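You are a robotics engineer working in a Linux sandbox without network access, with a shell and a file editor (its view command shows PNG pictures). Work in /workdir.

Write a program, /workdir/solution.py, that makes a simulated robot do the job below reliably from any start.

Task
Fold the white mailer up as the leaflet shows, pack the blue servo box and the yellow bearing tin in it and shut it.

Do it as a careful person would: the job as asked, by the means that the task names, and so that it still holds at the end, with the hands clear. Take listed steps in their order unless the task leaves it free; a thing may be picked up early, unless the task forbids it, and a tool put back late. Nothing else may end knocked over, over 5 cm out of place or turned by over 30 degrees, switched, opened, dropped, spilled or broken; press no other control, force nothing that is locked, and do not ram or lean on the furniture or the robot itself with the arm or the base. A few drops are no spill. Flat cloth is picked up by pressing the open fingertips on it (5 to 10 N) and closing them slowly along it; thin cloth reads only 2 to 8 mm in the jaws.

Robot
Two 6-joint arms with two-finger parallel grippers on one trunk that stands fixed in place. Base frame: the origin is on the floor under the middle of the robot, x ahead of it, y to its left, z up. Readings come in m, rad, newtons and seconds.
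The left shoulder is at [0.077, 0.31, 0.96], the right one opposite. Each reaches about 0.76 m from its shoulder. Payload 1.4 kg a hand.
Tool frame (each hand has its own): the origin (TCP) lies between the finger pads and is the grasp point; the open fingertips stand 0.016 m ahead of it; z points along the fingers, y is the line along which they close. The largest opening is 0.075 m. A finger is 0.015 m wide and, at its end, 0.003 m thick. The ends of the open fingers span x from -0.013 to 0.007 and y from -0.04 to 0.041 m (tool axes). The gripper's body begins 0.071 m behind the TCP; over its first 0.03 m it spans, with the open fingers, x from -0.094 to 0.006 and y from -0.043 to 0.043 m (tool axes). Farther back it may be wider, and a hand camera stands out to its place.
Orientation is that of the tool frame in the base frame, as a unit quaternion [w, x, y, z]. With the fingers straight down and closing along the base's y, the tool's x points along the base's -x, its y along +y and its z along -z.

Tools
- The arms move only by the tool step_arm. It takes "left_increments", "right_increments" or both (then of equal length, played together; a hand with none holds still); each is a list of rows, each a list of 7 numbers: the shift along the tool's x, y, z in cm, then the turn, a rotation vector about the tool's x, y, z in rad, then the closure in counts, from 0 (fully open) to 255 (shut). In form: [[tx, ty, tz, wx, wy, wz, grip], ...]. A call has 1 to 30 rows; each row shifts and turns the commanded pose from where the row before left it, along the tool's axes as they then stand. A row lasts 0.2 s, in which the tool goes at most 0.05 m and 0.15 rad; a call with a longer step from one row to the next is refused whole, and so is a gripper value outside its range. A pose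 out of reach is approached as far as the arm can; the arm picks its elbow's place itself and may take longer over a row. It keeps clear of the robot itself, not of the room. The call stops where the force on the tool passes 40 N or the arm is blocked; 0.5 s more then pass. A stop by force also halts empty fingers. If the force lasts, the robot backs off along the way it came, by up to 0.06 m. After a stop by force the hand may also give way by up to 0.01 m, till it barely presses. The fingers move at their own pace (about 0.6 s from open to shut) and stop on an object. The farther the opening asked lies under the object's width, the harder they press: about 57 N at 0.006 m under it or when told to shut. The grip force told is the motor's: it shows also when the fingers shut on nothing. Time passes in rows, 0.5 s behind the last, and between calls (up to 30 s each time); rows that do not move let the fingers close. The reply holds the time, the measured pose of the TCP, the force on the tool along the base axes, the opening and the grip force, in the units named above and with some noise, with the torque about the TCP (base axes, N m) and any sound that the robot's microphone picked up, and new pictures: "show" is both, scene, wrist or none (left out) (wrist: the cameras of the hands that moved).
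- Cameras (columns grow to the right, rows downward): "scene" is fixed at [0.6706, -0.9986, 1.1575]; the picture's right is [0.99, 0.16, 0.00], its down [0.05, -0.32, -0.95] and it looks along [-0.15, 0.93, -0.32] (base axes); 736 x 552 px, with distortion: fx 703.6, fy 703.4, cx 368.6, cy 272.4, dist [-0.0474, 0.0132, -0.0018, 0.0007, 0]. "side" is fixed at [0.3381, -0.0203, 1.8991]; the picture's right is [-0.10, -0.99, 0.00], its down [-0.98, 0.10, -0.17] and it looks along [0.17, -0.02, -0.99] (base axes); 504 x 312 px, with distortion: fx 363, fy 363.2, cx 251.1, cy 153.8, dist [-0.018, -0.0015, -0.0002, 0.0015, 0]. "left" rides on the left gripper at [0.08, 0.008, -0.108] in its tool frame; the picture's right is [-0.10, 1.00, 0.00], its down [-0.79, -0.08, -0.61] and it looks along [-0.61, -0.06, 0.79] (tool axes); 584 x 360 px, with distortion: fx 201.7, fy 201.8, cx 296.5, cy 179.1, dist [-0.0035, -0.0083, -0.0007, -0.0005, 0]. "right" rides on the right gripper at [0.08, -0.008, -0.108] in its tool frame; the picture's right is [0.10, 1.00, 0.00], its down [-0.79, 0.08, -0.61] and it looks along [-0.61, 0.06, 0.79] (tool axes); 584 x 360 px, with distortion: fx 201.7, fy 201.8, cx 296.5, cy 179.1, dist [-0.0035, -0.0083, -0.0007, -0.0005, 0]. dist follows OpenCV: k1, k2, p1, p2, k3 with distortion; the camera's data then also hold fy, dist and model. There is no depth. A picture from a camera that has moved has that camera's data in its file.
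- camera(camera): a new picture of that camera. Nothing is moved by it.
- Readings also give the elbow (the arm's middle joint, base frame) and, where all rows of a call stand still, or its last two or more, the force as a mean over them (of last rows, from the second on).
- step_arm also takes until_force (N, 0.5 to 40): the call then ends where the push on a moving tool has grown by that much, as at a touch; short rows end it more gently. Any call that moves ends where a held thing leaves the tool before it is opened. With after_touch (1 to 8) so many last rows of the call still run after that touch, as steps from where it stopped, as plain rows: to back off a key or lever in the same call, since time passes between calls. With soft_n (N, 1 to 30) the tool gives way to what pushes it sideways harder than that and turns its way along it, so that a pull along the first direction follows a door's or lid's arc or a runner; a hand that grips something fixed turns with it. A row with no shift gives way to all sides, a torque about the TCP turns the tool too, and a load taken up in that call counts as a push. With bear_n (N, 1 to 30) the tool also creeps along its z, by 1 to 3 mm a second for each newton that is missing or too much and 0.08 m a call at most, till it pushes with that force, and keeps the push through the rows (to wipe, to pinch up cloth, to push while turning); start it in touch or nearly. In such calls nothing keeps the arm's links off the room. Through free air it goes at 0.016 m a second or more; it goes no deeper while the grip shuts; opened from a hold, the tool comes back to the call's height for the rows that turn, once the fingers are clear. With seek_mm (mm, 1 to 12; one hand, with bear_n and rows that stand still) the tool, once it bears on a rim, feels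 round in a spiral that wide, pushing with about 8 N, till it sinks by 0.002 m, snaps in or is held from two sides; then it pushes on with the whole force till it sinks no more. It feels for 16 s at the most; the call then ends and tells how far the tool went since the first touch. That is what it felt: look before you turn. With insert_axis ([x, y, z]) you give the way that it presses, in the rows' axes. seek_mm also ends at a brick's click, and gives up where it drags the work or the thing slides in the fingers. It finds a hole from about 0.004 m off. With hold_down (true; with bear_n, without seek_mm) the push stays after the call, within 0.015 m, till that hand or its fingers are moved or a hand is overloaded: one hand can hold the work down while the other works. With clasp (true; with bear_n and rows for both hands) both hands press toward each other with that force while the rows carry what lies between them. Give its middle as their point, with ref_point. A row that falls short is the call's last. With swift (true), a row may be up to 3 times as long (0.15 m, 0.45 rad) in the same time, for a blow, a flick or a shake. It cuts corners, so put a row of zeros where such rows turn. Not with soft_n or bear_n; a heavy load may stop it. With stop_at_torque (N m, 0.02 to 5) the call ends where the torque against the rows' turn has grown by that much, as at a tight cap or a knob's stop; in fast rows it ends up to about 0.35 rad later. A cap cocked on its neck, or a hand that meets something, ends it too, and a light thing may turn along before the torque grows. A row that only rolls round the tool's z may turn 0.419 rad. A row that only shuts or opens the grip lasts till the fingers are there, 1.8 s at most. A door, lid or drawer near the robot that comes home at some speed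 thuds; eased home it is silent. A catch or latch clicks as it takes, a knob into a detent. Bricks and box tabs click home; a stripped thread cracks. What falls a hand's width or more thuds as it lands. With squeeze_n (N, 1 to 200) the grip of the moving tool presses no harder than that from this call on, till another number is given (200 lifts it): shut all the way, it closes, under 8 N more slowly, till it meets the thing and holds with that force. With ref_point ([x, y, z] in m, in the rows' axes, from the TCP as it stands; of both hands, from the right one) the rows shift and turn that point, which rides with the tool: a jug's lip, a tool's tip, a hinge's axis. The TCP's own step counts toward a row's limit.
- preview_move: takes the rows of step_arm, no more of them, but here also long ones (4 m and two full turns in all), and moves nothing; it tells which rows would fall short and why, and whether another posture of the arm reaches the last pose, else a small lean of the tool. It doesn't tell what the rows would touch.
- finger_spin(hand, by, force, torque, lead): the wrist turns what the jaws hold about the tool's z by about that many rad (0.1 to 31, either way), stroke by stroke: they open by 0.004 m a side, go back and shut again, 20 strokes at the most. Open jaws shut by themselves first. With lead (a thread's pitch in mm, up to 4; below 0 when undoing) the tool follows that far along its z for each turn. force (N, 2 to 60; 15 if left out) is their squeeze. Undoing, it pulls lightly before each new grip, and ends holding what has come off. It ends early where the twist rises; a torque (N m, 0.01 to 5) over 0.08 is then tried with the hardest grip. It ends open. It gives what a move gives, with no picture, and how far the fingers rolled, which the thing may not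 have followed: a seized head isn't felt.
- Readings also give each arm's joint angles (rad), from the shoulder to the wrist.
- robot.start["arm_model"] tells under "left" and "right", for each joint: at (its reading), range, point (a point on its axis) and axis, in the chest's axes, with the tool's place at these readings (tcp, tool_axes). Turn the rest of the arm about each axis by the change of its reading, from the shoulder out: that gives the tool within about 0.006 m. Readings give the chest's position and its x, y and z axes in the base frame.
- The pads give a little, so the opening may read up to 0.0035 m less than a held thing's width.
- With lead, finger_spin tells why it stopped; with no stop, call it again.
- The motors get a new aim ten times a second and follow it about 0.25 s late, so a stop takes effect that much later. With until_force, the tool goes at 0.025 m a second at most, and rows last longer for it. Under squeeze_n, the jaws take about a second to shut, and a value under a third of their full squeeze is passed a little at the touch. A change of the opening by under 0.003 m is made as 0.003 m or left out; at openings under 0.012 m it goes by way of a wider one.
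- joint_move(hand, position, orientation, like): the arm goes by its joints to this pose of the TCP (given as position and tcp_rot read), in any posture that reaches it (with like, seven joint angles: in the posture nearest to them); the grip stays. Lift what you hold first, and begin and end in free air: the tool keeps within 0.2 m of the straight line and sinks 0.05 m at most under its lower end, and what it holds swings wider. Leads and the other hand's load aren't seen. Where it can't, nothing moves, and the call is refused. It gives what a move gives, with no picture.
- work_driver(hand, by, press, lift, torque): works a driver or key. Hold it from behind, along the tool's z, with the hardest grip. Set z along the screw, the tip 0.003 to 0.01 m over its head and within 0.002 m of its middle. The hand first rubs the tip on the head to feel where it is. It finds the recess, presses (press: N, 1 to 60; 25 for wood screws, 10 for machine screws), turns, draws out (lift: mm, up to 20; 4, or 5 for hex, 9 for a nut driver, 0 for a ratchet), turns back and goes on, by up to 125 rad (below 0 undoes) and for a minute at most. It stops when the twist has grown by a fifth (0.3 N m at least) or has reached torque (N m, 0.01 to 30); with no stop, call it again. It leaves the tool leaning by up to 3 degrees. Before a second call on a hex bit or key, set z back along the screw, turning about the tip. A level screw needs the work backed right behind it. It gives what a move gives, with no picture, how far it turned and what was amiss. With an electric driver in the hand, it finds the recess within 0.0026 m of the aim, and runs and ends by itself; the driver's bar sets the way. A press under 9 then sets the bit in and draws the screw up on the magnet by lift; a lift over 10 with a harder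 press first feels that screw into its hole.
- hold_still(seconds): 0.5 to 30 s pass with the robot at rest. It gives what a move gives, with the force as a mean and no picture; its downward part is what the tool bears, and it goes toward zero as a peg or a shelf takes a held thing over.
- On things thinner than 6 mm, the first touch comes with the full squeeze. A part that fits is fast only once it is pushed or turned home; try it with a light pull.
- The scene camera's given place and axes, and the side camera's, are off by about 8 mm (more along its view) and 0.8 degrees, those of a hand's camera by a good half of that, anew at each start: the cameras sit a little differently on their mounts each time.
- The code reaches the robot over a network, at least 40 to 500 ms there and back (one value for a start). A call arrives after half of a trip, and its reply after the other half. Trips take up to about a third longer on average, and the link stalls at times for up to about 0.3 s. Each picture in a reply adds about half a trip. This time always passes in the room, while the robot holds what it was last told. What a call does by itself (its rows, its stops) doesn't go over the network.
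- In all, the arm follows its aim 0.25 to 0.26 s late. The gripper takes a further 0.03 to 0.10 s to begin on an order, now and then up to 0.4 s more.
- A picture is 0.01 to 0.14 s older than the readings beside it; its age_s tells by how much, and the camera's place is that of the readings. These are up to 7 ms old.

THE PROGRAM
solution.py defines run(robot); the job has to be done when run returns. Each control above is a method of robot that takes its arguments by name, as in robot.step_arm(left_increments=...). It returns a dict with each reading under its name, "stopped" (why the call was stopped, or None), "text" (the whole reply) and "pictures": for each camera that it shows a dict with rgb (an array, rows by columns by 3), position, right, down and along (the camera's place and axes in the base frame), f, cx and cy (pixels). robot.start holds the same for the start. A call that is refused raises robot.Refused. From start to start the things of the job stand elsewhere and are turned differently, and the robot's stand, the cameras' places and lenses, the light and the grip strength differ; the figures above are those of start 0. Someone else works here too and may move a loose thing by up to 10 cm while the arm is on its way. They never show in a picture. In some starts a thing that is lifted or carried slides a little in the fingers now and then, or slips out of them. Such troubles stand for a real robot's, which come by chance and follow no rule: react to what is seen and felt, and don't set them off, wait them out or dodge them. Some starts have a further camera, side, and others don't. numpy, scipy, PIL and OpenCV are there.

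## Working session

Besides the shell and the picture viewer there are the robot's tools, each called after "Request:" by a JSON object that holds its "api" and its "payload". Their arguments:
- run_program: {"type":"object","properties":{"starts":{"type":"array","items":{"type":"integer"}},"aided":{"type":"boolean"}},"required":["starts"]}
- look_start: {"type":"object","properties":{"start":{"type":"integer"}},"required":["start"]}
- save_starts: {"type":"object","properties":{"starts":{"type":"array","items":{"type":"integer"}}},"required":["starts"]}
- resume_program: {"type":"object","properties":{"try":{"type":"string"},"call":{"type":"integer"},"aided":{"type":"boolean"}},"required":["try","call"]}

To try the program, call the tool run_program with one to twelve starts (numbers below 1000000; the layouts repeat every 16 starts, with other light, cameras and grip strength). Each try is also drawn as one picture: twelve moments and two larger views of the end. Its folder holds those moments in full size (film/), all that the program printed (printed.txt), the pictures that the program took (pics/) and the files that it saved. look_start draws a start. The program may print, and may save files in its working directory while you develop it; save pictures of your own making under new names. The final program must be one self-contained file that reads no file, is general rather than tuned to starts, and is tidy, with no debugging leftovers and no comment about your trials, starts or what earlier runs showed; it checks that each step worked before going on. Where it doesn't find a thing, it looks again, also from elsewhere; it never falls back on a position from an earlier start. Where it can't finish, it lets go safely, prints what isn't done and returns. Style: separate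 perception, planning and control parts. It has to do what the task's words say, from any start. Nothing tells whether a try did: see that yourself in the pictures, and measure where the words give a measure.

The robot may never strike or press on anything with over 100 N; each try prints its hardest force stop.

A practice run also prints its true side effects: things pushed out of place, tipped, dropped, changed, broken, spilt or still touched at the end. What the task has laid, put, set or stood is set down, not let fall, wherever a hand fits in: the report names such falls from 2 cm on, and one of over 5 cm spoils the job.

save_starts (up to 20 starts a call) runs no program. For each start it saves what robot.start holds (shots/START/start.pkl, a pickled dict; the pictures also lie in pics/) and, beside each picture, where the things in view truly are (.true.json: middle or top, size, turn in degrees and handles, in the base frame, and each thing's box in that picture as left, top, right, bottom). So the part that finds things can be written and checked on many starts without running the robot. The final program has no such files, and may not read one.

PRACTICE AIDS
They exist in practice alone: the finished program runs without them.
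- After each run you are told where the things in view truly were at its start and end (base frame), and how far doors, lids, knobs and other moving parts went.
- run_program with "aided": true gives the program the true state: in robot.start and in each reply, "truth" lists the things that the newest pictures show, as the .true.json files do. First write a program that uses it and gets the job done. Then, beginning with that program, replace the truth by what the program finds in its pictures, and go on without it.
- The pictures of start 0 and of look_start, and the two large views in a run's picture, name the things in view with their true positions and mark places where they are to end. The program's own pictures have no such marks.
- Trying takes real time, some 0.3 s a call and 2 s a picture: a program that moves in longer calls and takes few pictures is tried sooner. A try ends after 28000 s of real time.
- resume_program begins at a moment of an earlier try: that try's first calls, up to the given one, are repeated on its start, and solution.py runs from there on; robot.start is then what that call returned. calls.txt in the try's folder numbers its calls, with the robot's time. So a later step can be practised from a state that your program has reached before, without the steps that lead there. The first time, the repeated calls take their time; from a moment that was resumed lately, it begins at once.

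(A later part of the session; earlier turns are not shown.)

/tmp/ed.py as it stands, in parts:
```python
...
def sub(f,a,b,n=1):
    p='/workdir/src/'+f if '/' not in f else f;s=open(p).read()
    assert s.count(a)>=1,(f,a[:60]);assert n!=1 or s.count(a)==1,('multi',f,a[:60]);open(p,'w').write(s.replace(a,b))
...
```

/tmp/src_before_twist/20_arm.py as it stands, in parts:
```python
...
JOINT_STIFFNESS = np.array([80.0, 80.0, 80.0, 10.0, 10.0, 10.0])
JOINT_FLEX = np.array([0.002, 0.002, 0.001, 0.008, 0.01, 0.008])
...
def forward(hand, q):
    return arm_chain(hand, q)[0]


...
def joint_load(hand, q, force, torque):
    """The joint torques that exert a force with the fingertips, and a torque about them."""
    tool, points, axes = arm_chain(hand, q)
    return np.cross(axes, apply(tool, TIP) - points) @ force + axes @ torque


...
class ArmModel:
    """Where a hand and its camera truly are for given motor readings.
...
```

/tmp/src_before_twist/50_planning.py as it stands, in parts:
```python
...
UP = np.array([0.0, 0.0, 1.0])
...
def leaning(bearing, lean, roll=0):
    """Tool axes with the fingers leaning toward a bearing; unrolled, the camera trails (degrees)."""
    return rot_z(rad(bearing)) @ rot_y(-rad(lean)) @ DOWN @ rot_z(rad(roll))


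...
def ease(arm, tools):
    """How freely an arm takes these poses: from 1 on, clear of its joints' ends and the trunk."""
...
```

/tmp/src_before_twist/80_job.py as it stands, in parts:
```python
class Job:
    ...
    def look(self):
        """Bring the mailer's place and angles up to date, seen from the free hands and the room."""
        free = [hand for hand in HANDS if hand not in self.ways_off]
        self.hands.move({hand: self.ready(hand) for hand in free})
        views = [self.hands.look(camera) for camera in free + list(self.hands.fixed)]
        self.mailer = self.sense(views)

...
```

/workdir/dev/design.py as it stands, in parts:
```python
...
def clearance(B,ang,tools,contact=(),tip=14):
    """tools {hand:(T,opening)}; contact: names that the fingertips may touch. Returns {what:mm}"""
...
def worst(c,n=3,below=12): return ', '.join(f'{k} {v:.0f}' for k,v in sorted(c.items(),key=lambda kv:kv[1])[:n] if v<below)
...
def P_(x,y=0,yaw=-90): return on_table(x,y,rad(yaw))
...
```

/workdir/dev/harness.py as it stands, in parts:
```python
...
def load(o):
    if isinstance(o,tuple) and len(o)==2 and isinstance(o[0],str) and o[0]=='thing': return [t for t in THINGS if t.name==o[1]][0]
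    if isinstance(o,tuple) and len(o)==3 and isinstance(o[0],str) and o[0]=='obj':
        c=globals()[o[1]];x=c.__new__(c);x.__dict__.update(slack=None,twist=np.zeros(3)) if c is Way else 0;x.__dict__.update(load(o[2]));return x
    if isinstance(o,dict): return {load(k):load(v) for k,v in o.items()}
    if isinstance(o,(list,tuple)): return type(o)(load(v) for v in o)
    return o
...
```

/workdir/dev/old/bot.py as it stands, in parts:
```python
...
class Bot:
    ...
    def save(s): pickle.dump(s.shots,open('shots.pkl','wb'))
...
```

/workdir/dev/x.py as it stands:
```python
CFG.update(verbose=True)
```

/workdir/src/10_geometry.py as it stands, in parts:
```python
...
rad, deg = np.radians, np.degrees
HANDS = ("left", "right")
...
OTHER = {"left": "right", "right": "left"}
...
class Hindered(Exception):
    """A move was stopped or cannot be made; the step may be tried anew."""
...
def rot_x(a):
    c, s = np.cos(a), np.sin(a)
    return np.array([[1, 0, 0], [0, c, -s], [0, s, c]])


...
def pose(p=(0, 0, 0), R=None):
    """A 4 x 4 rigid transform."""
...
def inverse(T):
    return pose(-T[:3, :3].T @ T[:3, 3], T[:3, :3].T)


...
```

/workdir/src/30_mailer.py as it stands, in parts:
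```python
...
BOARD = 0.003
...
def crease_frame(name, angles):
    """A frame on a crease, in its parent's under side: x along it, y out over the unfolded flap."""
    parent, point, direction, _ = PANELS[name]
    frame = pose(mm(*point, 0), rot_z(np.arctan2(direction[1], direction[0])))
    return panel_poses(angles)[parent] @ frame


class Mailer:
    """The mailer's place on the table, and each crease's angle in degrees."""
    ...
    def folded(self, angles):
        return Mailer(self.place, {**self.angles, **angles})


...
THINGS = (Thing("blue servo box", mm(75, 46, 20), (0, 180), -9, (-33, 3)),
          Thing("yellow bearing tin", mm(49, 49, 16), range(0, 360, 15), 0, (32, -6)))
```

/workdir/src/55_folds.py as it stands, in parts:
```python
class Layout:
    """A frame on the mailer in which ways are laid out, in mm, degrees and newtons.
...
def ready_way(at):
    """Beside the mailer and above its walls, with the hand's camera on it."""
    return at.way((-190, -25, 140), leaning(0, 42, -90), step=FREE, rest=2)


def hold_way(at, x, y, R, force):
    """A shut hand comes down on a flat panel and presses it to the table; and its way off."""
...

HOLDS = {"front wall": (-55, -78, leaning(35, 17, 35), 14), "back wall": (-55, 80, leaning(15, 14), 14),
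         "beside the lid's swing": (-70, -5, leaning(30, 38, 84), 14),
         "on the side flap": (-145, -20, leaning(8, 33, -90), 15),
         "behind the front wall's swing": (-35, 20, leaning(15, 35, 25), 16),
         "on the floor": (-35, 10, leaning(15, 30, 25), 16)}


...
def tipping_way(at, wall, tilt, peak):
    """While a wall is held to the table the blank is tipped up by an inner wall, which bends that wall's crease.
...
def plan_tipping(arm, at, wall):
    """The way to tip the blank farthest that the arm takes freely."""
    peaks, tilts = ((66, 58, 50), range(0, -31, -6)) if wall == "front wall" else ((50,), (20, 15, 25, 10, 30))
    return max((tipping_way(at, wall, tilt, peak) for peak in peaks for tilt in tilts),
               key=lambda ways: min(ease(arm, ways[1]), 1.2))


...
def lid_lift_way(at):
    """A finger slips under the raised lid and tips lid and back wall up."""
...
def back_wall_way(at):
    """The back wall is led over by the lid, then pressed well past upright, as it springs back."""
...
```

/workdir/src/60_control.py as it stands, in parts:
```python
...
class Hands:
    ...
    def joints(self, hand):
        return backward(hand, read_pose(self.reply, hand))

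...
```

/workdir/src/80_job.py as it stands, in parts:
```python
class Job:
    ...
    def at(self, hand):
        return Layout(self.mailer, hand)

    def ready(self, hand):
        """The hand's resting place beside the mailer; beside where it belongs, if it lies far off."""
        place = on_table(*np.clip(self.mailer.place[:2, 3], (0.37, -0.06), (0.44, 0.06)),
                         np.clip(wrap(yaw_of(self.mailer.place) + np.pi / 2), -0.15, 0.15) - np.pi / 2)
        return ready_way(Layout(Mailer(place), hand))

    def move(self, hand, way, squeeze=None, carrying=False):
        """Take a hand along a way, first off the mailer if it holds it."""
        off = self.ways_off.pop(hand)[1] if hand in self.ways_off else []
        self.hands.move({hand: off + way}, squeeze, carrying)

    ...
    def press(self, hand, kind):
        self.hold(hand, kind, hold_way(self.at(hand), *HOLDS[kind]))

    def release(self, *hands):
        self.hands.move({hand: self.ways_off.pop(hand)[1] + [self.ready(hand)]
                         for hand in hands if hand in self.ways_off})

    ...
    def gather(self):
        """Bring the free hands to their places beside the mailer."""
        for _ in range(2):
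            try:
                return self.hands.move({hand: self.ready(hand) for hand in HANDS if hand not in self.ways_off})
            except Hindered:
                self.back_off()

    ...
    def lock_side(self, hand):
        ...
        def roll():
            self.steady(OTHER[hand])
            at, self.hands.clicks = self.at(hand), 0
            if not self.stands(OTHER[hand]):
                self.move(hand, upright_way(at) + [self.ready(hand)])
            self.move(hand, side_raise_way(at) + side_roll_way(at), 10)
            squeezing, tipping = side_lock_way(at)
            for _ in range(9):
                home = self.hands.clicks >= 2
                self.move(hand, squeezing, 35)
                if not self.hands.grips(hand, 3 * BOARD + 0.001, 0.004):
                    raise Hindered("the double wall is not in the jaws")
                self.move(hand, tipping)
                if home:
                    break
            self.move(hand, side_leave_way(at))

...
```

```bash
cd /workdir; sed 's/  */ /g;s/\[ /[/g' runs/102_start23/log.txt | awk '/== score/{p=1} p' | cut -c1-260 | head -14; for s in 16 18 21 28; do echo "## $s"; sed 's/  */ /g;s/\[ /[/g' runs/102_start$s/log.txt | grep -E "^find|pick|shift|pack" | cut -c1-90 | head -30 | awk '{printf "%s | ", $0} END{print ""}' | sed 's/blue servo box/B/g;s/yellow bearing tin/Y/g' | cut -c1-1500; cat runs/102_start$s/printed.txt; done
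```

```text
== score call 117 t=226
 #118 right hand out of reach, approached as far as the arm can: row 25 (row 25: the arm would meet the robot's body; short by 0.009 m and 0.035 rad)
 #119 right hand out of reach, approached as far as the arm can: row 1 (row 1: the arm would meet the robot's body; short by 0.049 m and 0.14 rad)
 119 hold r[56 -83 4] w0/18 F18 @331,-7,-91
 120 back_off l[-249 32 225] w20/0 F4 @331,-7,-91
 #121 right hand out of reach, approached as far as the arm can: row 4 (row 4: the arm would meet the robot's body; short by 0.017 m and 0.0 rad)
 121 back_off r[56 -75 6] w20/0 F19 @331,-7,-91
 #122 right hand out of reach, approached as far as the arm can: row 1 (row 1: the arm would meet the robot's body; short by 0.01 m and 0.035 rad)
 122 back_off r[56 -75 6] w20/0 F19 @331,-7,-91
 #123 right hand out of reach, approached as far as the arm can: row 1 (row 1: the arm would meet the robot's body; short by 0.01 m and 0.035 rad)
 123 back_off r[56 -75 6] w20/0 F18 @331,-7,-91
 124 gather l[-196 28 139] w0/35 F2 r[205 13 113] w0/29 F1 @329,-12,-91
 125 back_off l[-243 28 223] w20/0 F3 @329,-12,-91
 126 back_off r[257 10 181] w20/0 F3 @329,-12,-91
## 16
world shift [-4.1 -9.9] -0.6 | find B [0.505, 0.303, 0.75] -156.0 |  52 pick l[-297 -132 92] w75/0 F3 @485,-23,-117 | find B [0.505, 0.303, 0.75] -156.0 |  54 pick l[-298 -134 6] w46/17 F3 @485,-23,-117 | find B [0.496, 0.426, 0.75] -164.0 | find Y [0.582, -0.377, 0.748] -38.0 |  67 pick r[272 253 92] w75/0 F5 @485,-23,-117 | find Y [0.582, -0.377, 0.748] -38.0 |  69 pick r[273 251 4] w45/0 F5 @485,-23,-117 | find Y [0.659, -0.35, 0.748] -36.0 |  78 pick r[210 312 94] w75/0 F5 @485,-23,-117 | find Y [0.659, -0.35, 0.748] -36.0 |  80 pick r[213 308 4] w48/16 F7 @485,-23,-117 | find Y [0.514, -0.407, 0.748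] -29.0 | find B [0.496, 0.426, 0.75] -164.0 |  312 pick l[-426 71 85] w75/0 F2 @418,2,-90 | find B [0.496, 0.426, 0.75] -164.0 |  314 pick l[-426 74 7] w46/16 F5 @418,2,-90 | find B [0.421, 0.038, 0.753] -180.0 | find Y [0.514, -0.407, 0.748] -29.0 |  331 pick r[416 95 89] w75/0 F2 @418,2,-90 | find Y [0.514, -0.407, 0.748] -29.0 |  333 pick r[420 90 4] w48/16 F2 @418,2,-90 | find Y [0.403, -0.038, 0.751] 2.0 | == pack call 346 t=815 | 
While moving the yellow bearing tin aside: the yellow bearing tin is not in the jaws.
## 18
world shift [-11.5 -3.7] -1.0 | find B [0.467, 0.336, 0.75] -33.0 |  52 pick l[-268 116 93] w75/0 F2 @410,50,-77 | find B [0.467, 0.336, 0.75] -33.0 |  54 pick l[-266 116 8] w46/16 F1 @410,50,-77 | find B [0.464, 0.424, 0.75] 18.0 | find Y [0.488, -0.346, 0.748] 44.0 |  67 pick r[399 -8 90] w75/0 F1 @410,50,-77 | find Y [0.488, -0.346, 0.748] 44.0 |  69 pick r[400 -7 7] w48/16 F3 @410,50,-77 | find Y [0.479, -0.408, 0.748] -17.0 | find B [0.464, 0.424, 0.75] 18.0 |  281 pick l[-419 50 89] w75/0 F1 @416,2,-89 | find B [0.464, 0.424, 0.75] 18.0 |  283 pick l[-424 50 5] w0/24 F3 @416,2,-89 | find B [0.395, 0.419, 0.75] 18.0 |  295 pick l[-417 -18 88] w75/0 F3 @416,2,-89 | find B [0.395, 0.419, 0.75] 18.0 |  297 pick l[-418 -18 6] w46/16 F3 @416,2,-89 | find B [0.412, 0.037, 0.753] 0.0 | find Y [0.479, -0.408, 0.748] -17.0 |  313 pick r[414 52 89] w75/0 F1 @418,1,-89 | find Y [0.479, -0.408, 0.748] -17.0 |  315 pick r[414 51 8] w48/16 F5 @418,1,-89 | find Y [0.411, -0.032, 0.751] 4.0 | == pack call 328 t=766 | 
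While packing the blue servo box: the blue servo box is not in the jaws.
## 21
world shift [-4.3 5.6] 1.0 | find B [0.44, 0.354, 0.75] 57.0 |  52 pick l[-190 358 91] w75/0 F2 @458,-53,-25 | find B [0.44, 0.354, 0.75] 57.0 |  54 pick l[-192 358 4] w0/9 F1 @458,-53,-25 | find B [0.496, 0.302, 0.75] 58.0 |  62 pick l[-118 335 91] w75/0 F3 @458,-53,-25 | find B [0.496, 0.302, 0.75] 58.0 |  64 pick l[-118 334 6] w46/20 F2 @458,-53,-25 | find B [0.439, 0.412, 0.75] 17.0 | find Y [0.436, -0.272, 0.748] -144.0 |  77 pick r[75 -213 91] w75/0 F3 @458,-53,-25 | find Y [0.436, -0.272, 0.748] -144.0 |  79 pick r[74 -214 5] w48/18 F2 @458,-53,-25 | find Y [0.434, -0.423, 0.748] -78.0 | find B [0.439, 0.412, 0.75] 17.0 |  328 pick l[-414 29 91] w75/0 F3 @412,-5,-89 | find B [0.439, 0.412, 0.75] 17.0 |  330 pick l[-414 29 4] w46/19 F2 @412,-5,-89 | find B [0.413, 0.029, 0.753] 2.0 | find Y [0.434, -0.423, 0.748] -78.0 |  347 pick r[427 11 94] w75/0 F2 @413,-5,-89 | find Y [0.434, -0.423, 0.748] -78.0 |  349 pick r[428 7 7] w48/18 F2 @413,-5,-89 | find Y [0.399, -0.041, 0.751] 2.0 | == pack call 362 t=876 | 
While moving the blue servo box aside: the blue servo box is not in the jaws.
While sliding the mailer into reach: the left hand was held back.
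While sliding the mailer into reach: the left hand was held back.
While folding the front wall: the left hand was held back.
## 28
world shift [14.7 3.8] -0.1 | find B [0.4, 0.32, 0.75] 137.0 |  52 pick l[-154 -223 92] w75/0 F1 @427,54,-139 | find B [0.4, 0.32, 0.75] 137.0 |  54 pick l[-152 -224 3] w0/10 F1 @427,54,-139 | find B [0.479, 0.304, 0.75] 145.0 |  62 pick l[-203 -159 91] w75/0 F3 @427,54,-139 | find B [0.479, 0.304, 0.75] 145.0 |  64 pick l[-200 -159 4] w46/20 F1 @427,54,-139 | find B [0.402, 0.413, 0.75] -161.0 | find Y [0.501, -0.326, 0.748] 18.0 |  77 pick r[189 338 93] w75/0 F3 @427,54,-139 | find Y [0.501, -0.326, 0.748] 18.0 |  79 pick r[189 337 5] w48/20 F3 @427,54,-139 | find Y [0.491, -0.419, 0.748] -15.0 | 
While moving the blue servo box aside: the blue servo box is not in the jaws.
While locking the left side wall: stopped in row 12 (left hand): the force on the tool passed its limit at 40 N.
While sliding the mailer into reach: the left hand cannot reach its way.
While sliding the mailer into reach: the left hand cannot reach its way.
While sliding the mailer into reach: the left hand cannot reach its way.
While sliding the mailer into reach: the left hand cannot reach its way.
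While sliding the mailer into reach: the left hand cannot reach its way.
While sliding the mailer into reach: the left hand cannot reach its way.
```

```bash
cd /workdir/dev; cat design.py | head -60; cat core.py; cat ed.py
```

```text
"""offline clearance checks"""
from core import *
from scipy.spatial import cKDTree
def _ring(x0,x1,y0,y1,s,d=5):
    nx,ny=max(2,int(abs(x1-x0)/d)+1),max(2,int(abs(y1-y0)/d)+1)
    X,Y=np.linspace(x0,x1,nx),np.linspace(y0,y1,ny)
    return [(x,y,s) for x in X for y in(y0,y1)]+[(x,y,s) for x in(x0,x1) for y in Y]
_S=[0,10,25,50,66,75];_X=[-6,-13,-26,-52,-94,-94];_T=[4,5,9,20,25,25]
FINGER=np.array([p for s in np.arange(0,76,3) for p in _ring(np.interp(s,_S,_X),6.5,0,np.interp(s,_S,_T),s,4)],float)
BODY=[p for s in(70,77,85,92,100) for p in _ring(-94,8,-48,48,s,7)]+[(x,y,s) for s in(70,100) for x in range(-90,8,10) for y in range(-40,41,10)]
BODY+=[(-44+30*np.cos(a),30*np.sin(a),s) for s in range(100,215,9) for a in np.arange(0,6.28,.3)]
BODY+=[p for s in(112,120,128,137,145) for p in _ring(72,105,-20,20,s,7)]+[p for s in(122,138) for p in _ring(-15,72,-10,10,s,7)]
BODY=np.array(BODY,float)
def _tool(P): return np.c_[P[:,0],P[:,1],16-P[:,2]]/1000
def cloud(hand,T,w):
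    "world points, distance from the tip"
    F=np.vstack([FINGER*[1,s,1]+[0,s*w*500,0] for s in(1,-1)]);P=np.vstack([F,BODY]);out=[apply(T,_tool(P))];s=[P[:,2]]
    q=backward(hand,T);_,pts,ax=arm_chain(hand,q)
    out5=ax[4]*-SIDE[hand]
    for a,b,r in((pts[4]+0.03*out5,pts[4]+0.10*out5,.034),(pts[4]+0.06*out5,pts[3],.034),(pts[3],pts[2],.036)):
        u=unit(b-a);v=unit(np.cross(u,[.3,.2,1]));c=np.array([a+t*(b-a)+r*(np.cos(k)*v+np.sin(k)*np.cross(u,v)) for t in np.linspace(0,1,int(np.linalg.norm(b-a)/.015)+2) for k in np.arange(0,6.28,.5)])
        out.append(c);s.append(np.full(len(c),300))
    return np.vstack(out),np.concatenate(s),joint_room(q)
def panel_dist(P,name,T):
    L=apply(inverse(T),P)*1000;O=np.array(PANELS[name][3],float);A=O;Bv=np.roll(O,-1,0)-O
    d=L[:,None,:2]-A;t=np.clip((d*Bv).sum(2)/((Bv**2).sum(1)+1e-9),0,1);e=np.linalg.norm(d-t[...,None]*Bv,axis=2).min(1)
    cross=((A[:,1]>L[:,None,1])!=(A[:,1]+Bv[:,1]>L[:,None,1]))&(L[:,None,0]<A[:,0]+Bv[:,0]*(L[:,None,1]-A[:,1])/(Bv[:,1]+1e-12))
    e[cross.sum(1)%2==1]=0
    return np.hypot(e,np.abs(L[:,2]-1.5))-1.5
def clearance(B,ang,tools,contact=(),tip=14):
    """tools {hand:(T,opening)}; contact: names that the fingertips may touch. Returns {what:mm}"""
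    poses=panel_poses(ang);out={};C={}
    for h,(T,w) in tools.items():
        P,s,room=cloud(h,T,w);C[h]=P;out[h[0]+':reach']=deg(room)*3
        out[h[0]+':table']=(P[s>tip,2].min()-TABLE_Z)*1000
        out[h[0]+':shelf']=np.maximum(P[:,0]-0.16,np.maximum(P[:,2]-0.9,0.8-P[:,2])).min()*1000
        for n in PANELS:
            Tn=B@poses[n];O=np.array(PANELS[n][3]);c=apply(Tn,np.r_[O.mean(0),0]/1000)
            m=np.linalg.norm(P-c,axis=1)<np.linalg.norm(O-O.mean(0),axis=1).max()/1000+0.03
            if n in contact: m&=s>tip
            if m.any(): out[h[0]+':'+n]=panel_dist(P[m],n,Tn).min()+(4 if n in contact else 0)
    if len(C)==2: out['hands']=cKDTree(C['left']).query(C['right'],distance_upper_bound=0.06)[0].min()*1000-12
    return out
def worst(c,n=3,below=12): return ', '.join(f'{k} {v:.0f}' for k,v in sorted(c.items(),key=lambda kv:kv[1])[:n] if v<below)
def draw(B,ang,tools,size=420,span=0.62):
    poses=panel_poses(ang);ims=[]
    for (u,v),c in(((0,1),(0,.04)),((0,2),(0,.2)),((1,2),(.04,.2))):
        im=np.full((size,size,3),255,np.uint8);px=lambda P:np.c_[size/2+(P[:,u]-c[0])*size/span,size/2-(P[:,v]-c[1])*size/span].astype(np.int32)
        for h,(T,w) in tools.items():
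            p=px(apply(inverse(B),cloud(h,T,w)[0]));p=p[((p>=0)&(p<size)).all(1)];im[p[:,1],p[:,0]]=(255,0,0) if h=='left' else (0,130,0)
        for n in PANELS: O=np.array(PANELS[n][3])/1000;cv2.polylines(im,[px(apply(poses[n],np.c_[O,np.full(len(O),.0015)]))],True,(0,0,0),1)
        ims.append(im)
    return np.hstack(ims)

def tilted(toward,t): return np.array([np.cos(rad(toward))*np.sin(rad(t)),np.sin(rad(toward))*np.sin(rad(t)),-np.cos(rad(t))])
def att(toward,t,roll=0):
    "fingers lean t toward the bearing; roll 0: camera side underneath (behind), +-90: camera level"
    return rot_z(rad(toward))@rot_y(-rad(t))@DOWN@rot_z(rad(roll))
def at(B,p,R,tip=TIP): return B@pose(mm(*p)-R@tip,R)
def P_(x,y=0,yaw=-90): return on_table(x,y,rad(yaw))
import glob
for _f in sorted(glob.glob('/workdir/src/[0-9]*.py')): exec(compile(open(_f).read(),_f,'exec'))
np.set_printoptions(precision=4,suppress=True,linewidth=170)
import re,sys
def sub(f,a,b,n=1):
    p='/workdir/src/'+f if '/' not in f else f;s=open(p).read()
    assert s.count(a)>=1,(f,a[:60]);assert n!=1 or s.count(a)==1,('multi',f,a[:60]);open(p,'w').write(s.replace(a,b))
def fn(f,name,new):
    "replace a top-level def/class or a method"
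    p='/workdir/src/'+f if '/' not in f else f;s=open(p).read()
    m=re.search(r'^( *)(def|class) '+name+r'\b',s,re.M);ind=m[1];i=m.start()
    e=re.compile(r'\n+(?= {0,%d}\S)'%len(ind)).search(s,m.end());j=e.start() if e else len(s.rstrip('\n'))
    new=new.strip('\n')
    open(p,'w').write(s[:i]+new+s[j:] if new else s[:i]+s[(e.end() if e else len(s)):])
```

```bash
cd /workdir/dev; cat > t.py <<'E'
from design import *
arm=ArmModel('right',np.eye(4))
for x in(.32,.35,.39):
  B=P_(x);M=Mailer(B,{'left inner wall':23,'right inner wall':23})
  for R in((35,17,35),(15,14,15),(5,12,5),(0,12,0),(0,15,20),(-10,15,0)):
    w=hold_way(Layout(M,'right'),-55,-78,leaning(*R),14)[0][-1]
    q=arm.joints(w.tool);cmd=forward('right',q+joint_load('right',q,w.push,w.twist)*(1/JOINT_STIFFNESS+JOINT_FLEX))
    cr=B@crease_frame('front wall',{})@pose(UP*BOARD/2);Bt=cr@pose(R=rot_x(rad(-66)))@inverse(cr)@B
    up=plan_tipping(ArmModel('left',np.eye(4)),Layout(M,'left'),'front wall')[1]
    c=clearance(Bt,{**M.angles,'front wall':66},{'right':(w.tool,0),'left':(up[2].tool,0)},('front wall','left inner wall'))
    print(x,R,'ease %.1f cmd %.1f'%(ease(arm,[w]),ease(arm,[cmd])),worst({k:v for k,v in c.items() if k[0]!='l'},4,25),'| L ease %.1f'%ease(ArmModel('left',np.eye(4)),up))
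E
python3 t.py
```

```text
0.32 (35, 17, 35) ease 0.6 cmd -0.1 r:shelf 16, r:floor 16, r:table 17, r:front wall 18 | L ease 1.0
0.32 (15, 14, 15) ease 1.1 cmd 0.5 r:floor 8, r:table 17, r:front wall 18, r:right outer wall 19 | L ease 1.0
0.32 (5, 12, 5) ease 1.3 cmd 0.7 r:floor 4, r:table 18, r:front wall 19, r:back wall 20 | L ease 1.0
0.32 (0, 12, 0) ease 1.4 cmd 0.8 r:floor 3, r:table 18, r:back wall 18, r:front wall 19 | L ease 1.0
0.32 (0, 15, 20) ease 0.2 cmd -0.5 r:right inner wall 0, r:floor 4, r:shelf 5, r:right wall top 7 | L ease 1.0
0.32 (-10, 15, 0) ease 0.9 cmd 0.3 r:floor -1, r:right inner wall 6, r:back wall 14, r:table 17 | L ease 1.0
0.35 (35, 17, 35) ease 1.8 cmd 1.0 r:floor 16, r:table 17, r:front wall 18, r:right outer wall 24 | L ease 1.3
0.35 (15, 14, 15) ease 2.3 cmd 1.6 r:floor 8, r:table 17, r:front wall 18, r:right outer wall 19 | L ease 1.3
0.35 (5, 12, 5) ease 2.5 cmd 1.8 r:floor 4, r:table 18, r:front wall 19, r:lid 19 | L ease 1.3
0.35 (0, 12, 0) ease 2.6 cmd 1.9 r:floor 3, r:lid 15, r:table 18, r:back wall 18 | L ease 1.3
0.35 (0, 15, 20) ease 1.4 cmd 0.6 r:right inner wall 0, r:floor 4, r:right wall top 7, r:right outer wall 10 | L ease 1.3
0.35 (-10, 15, 0) ease 2.1 cmd 1.4 r:floor -1, r:right inner wall 6, r:lid 13, r:back wall 14 | L ease 1.3
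0.39 (35, 17, 35) ease 3.4 cmd 2.5 r:floor 16, r:table 17, r:front wall 18, r:right outer wall 24 | L ease 1.6
0.39 (15, 14, 15) ease 3.9 cmd 3.0 r:floor 8, r:table 17, r:front wall 18, r:right outer wall 19 | L ease 1.6
0.39 (5, 12, 5) ease 4.1 cmd 3.3 r:floor 4, r:lid 14, r:table 18, r:front wall 19 | L ease 1.6
0.39 (0, 12, 0) ease 4.2 cmd 3.4 r:floor 3, r:lid 10, r:table 18, r:back wall 18 | L ease 1.6
0.39 (0, 15, 20) ease 3.0 cmd 2.1 r:right inner wall 0, r:floor 4, r:right wall top 7, r:right outer wall 10 | L ease 1.6
0.39 (-10, 15, 0) ease 3.7 cmd 3.0 r:floor -1, r:right inner wall 6, r:lid 8, r:back wall 14 | L ease 1.6
```

```bash
cd /workdir/dev; cat > t.py <<'E'
from design import *
arm=ArmModel('right',np.eye(4));L=ArmModel('left',np.eye(4))
for x in(.31,.33,.39):
  B=P_(x);M=Mailer(B,{'left inner wall':23,'right inner wall':23,'front wall':25,'back wall':19});o=[]
  for k,v in HOLDS.items():
    w=hold_way(Layout(M,'right'),*v)[0][-1]
    q=arm.joints(w.tool);cmd=forward('right',q+joint_load('right',q,w.push,w.twist)*(1/JOINT_STIFFNESS+JOINT_FLEX))
    o.append('%s %.1f/%.1f'%(k[:12],ease(arm,hold_way(Layout(M,'right'),*v)[0]),ease(arm,[cmd])))
  a=Layout(M,'left')
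  print(x,o,'lift %.1f back %.1f tipb %.1f'%(ease(L,lid_lift_way(a)),ease(L,back_wall_way(Layout(M.folded({'back wall':53}),'left'))),ease(L,sum(plan_tipping(L,a,'back wall'),[]))),'ready %.1f'%ease(L,[ready_way(a)]))
E
python3 t.py
```

```text
0.31 ['front wall 0.2/-0.4', 'back wall 2.8/6.1', 'beside the l -0.2/-1.3', 'on the side  0.5/-0.0', 'behind the f 1.9/2.1', 'on the floor 2.0/1.9'] lift 2.8 back 0.5 tipb 0.1 ready 1.8
0.33 ['front wall 1.0/0.3', 'back wall 3.6/6.8', 'beside the l 0.6/-0.6', 'on the side  1.2/0.8', 'behind the f 2.5/2.8', 'on the floor 2.6/2.6'] lift 3.6 back 1.3 tipb 0.1 ready 1.8
0.39 ['front wall 3.4/2.5', 'back wall 6.0/9.1', 'beside the l 2.8/1.5', 'on the side  3.5/3.1', 'behind the f 4.9/5.1', 'on the floor 5.0/4.9'] lift 4.4 back 3.7 tipb 2.5 ready 4.0
```

```bash
cd /workdir; ls shots/7 shots/7/pics; python3 - <<'E'
import json,glob
for s in range(16):
    t=json.load(open(glob.glob(f'shots/{s}/pics/*side*.true.json')[0]))
    t=t['things'] if isinstance(t,dict) else t
    print(s,[(x['name'][:14],[round(v,2) for v in (x.get('centre') or x.get('top'))],[round(v,2) for v in x.get('size',[])],x.get('yaw')) for x in t if not x['name'].startswith(('white mailer','blue','yellow'))])
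E
python3 - <<'E'
import glob
from PIL import Image
a=[Image.open(glob.glob(f'/workdir/shots/7/pics/*{n}.png')[0]).convert('RGB') for n in('scene','side')]
m=Image.new('RGB',(736+504,552));m.paste(a[0],(0,0));m.paste(a[1],(736,0));m.save('/tmp/a.png')
E
```

```text
shots/7:
pics
start.pkl

shots/7/pics:
000_left.json
000_left.png
000_left.true.json
000_right.json
000_right.png
000_right.true.json
000_scene.json
000_scene.png
000_scene.true.json
000_side.json
000_side.png
000_side.true.json
0 []
1 []
2 []
3 []
4 []
5 []
6 []
7 []
8 []
9 []
10 []
11 []
12 []
13 []
14 []
15 []
```

View /tmp/a.png

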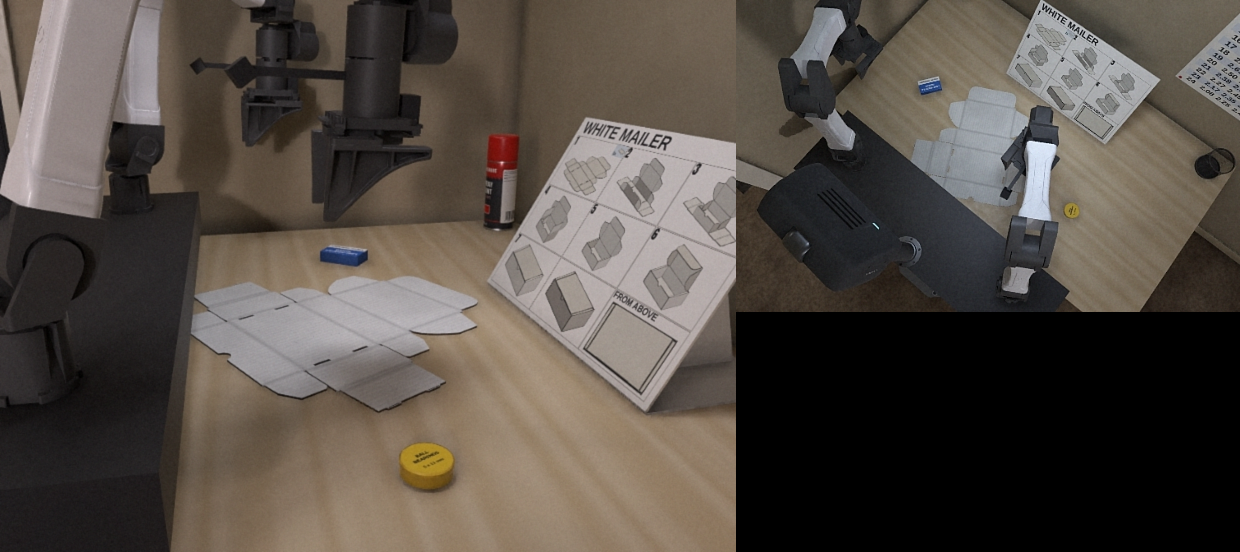

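```bash
cd /workdir/dev; python3 - <<'E'
from ed import *
sub('55_folds.py','''HOLDS = {"front wall": (-55, -78, leaning(35, 17, 35), 14), "back wall": (-55, 80, leaning(15, 14), 14),
         "beside the lid's swing": (-70, -5, leaning(30, 38, 84), 14),
         "on the side flap": (-145, -20, leaning(8, 33, -90), 15),
         "behind the front wall's swing": (-35, 20, leaning(15, 35, 25), 16),
         "on the floor": (-35, 10, leaning(15, 30, 25), 16)}
''','''# Each hold's place, attitude and force; the later ones are for a mailer close to the robot.
HOLDS = {"front wall": [(-55, -78, leaning(35, 17, 35), 14), (-55, -78, leaning(15, 14, 15), 14)],
         "back wall": [(-55, 80, leaning(15, 14), 14)],
         "beside the lid's swing": [(-70, -5, leaning(30, 38, 84), 14), (-140, -5, leaning(4, 33, -90), 15)],
         "on the side flap": [(-145, -20, leaning(8, 33, -90), 15), (-145, -16, leaning(0, 33, -90), 15)],
         "behind the front wall's swing": [(-35, 20, leaning(15, 35, 25), 16)],
         "on the floor": [(-35, 10, leaning(15, 30, 25), 16)]}


def plan_hold(arm, at, kind):
    """The first hold of a kind that keeps well off the robot's trunk, else the freest."""
    return max((hold_way(at, *hold) for hold in HOLDS[kind]), key=lambda ways: min(ease(arm, ways[0]), 1.6))
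''')
sub('80_job.py','hold_way(self.at(hand), *HOLDS[kind])','plan_hold(self.hands.arms[hand], self.at(hand), kind)')
sub('80_job.py','''                    raise Hindered("the double wall is not in the jaws")
''','''                    raise Hindered("the double wall is not in the jaws")
                self.release(OTHER[hand])
''')
sub('80_job.py','''                return self.hands.move({hand: self.ready(hand) for hand in HANDS if hand not in self.ways_off})
''','''                free = [hand for hand in HANDS if hand not in self.ways_off]
                return self.hands.move({hand: [self.ready(hand).tool, self.ready(hand)] for hand in free})
''')
E
cat > t.py <<'E'
from design import *
arm=ArmModel('right',np.eye(4));L=ArmModel('left',np.eye(4))
for x in(.31,.325,.39):
  B=P_(x);M=Mailer(B,{'left inner wall':23,'right inner wall':23});a=Layout(M,'left')
  for wall,tilts in(('front wall',range(0,-31,-6)),('back wall',(20,15,25,10,30,5,0))):
    print(x,wall,[(t,*[round(ease(L,w),1) for w in tipping_way(a,wall,t,58 if wall[0]=='f' else 50)]) for t in tilts])
E
python3 t.py | sed 's/np.float64//g;s/[(),]//g'
```

```text
0.31 front wall [0 3.2 -0.2 1.8 -6 3.7 -1.2 2.3 -12 4.2 -1.1 2.9 -18 2.7 -0.9 2.2 -24 1.0 -0.6 0.6 -30 -0.6 -0.3 -0.1]
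0.31 back wall [20 -0.7 0.6 -0.7 15 -0.4 1.0 -0.4 25 -1.1 0.1 -0.2 10 0.1 1.5 0.1 30 -1.3 -0.2 -0.6 5 0.5 1.3 0.5 0 1.0 -0.4 1.0]
0.325 front wall [0 3.8 -0.7 2.4 -6 4.3 -0.6 2.9 -12 4.1 -0.5 3.5 -18 2.2 -0.3 1.7 -24 0.4 -0.0 -0.1 -30 -1.4 0.3 -0.9]
0.325 back wall [20 -0.1 1.2 -0.1 15 0.2 1.6 0.2 25 -0.5 0.7 -0.5 10 0.7 2.1 0.7 30 -0.7 0.4 -0.7 5 1.1 0.6 1.1 0 1.6 -1.2 1.6]
0.39 front wall [0 6.4 1.9 5.0 -6 4.0 2.0 3.4 -12 1.5 2.1 1.0 -18 -1.1 2.3 -0.5 -24 -4.1 2.6 -0.2 -30 -7.2 2.9 -4.8]
0.39 back wall [20 2.5 2.8 2.5 15 2.8 0.8 2.8 25 2.1 3.3 2.1 10 3.3 -1.4 3.3 30 1.9 3.0 1.9 5 3.7 -4.0 3.7 0 4.2 -7.4 4.2]
```

```bash
cd /workdir/dev; python3 - <<'E'
from ed import *
sub('55_folds.py','key=lambda ways: min(ease(arm, ways[1]), 1.2))','key=lambda ways: min(ease(arm, sum(ways, [])), 1.2))')
E
cd ..; dev/mk dev/x.py
```

```text
(no output)
```

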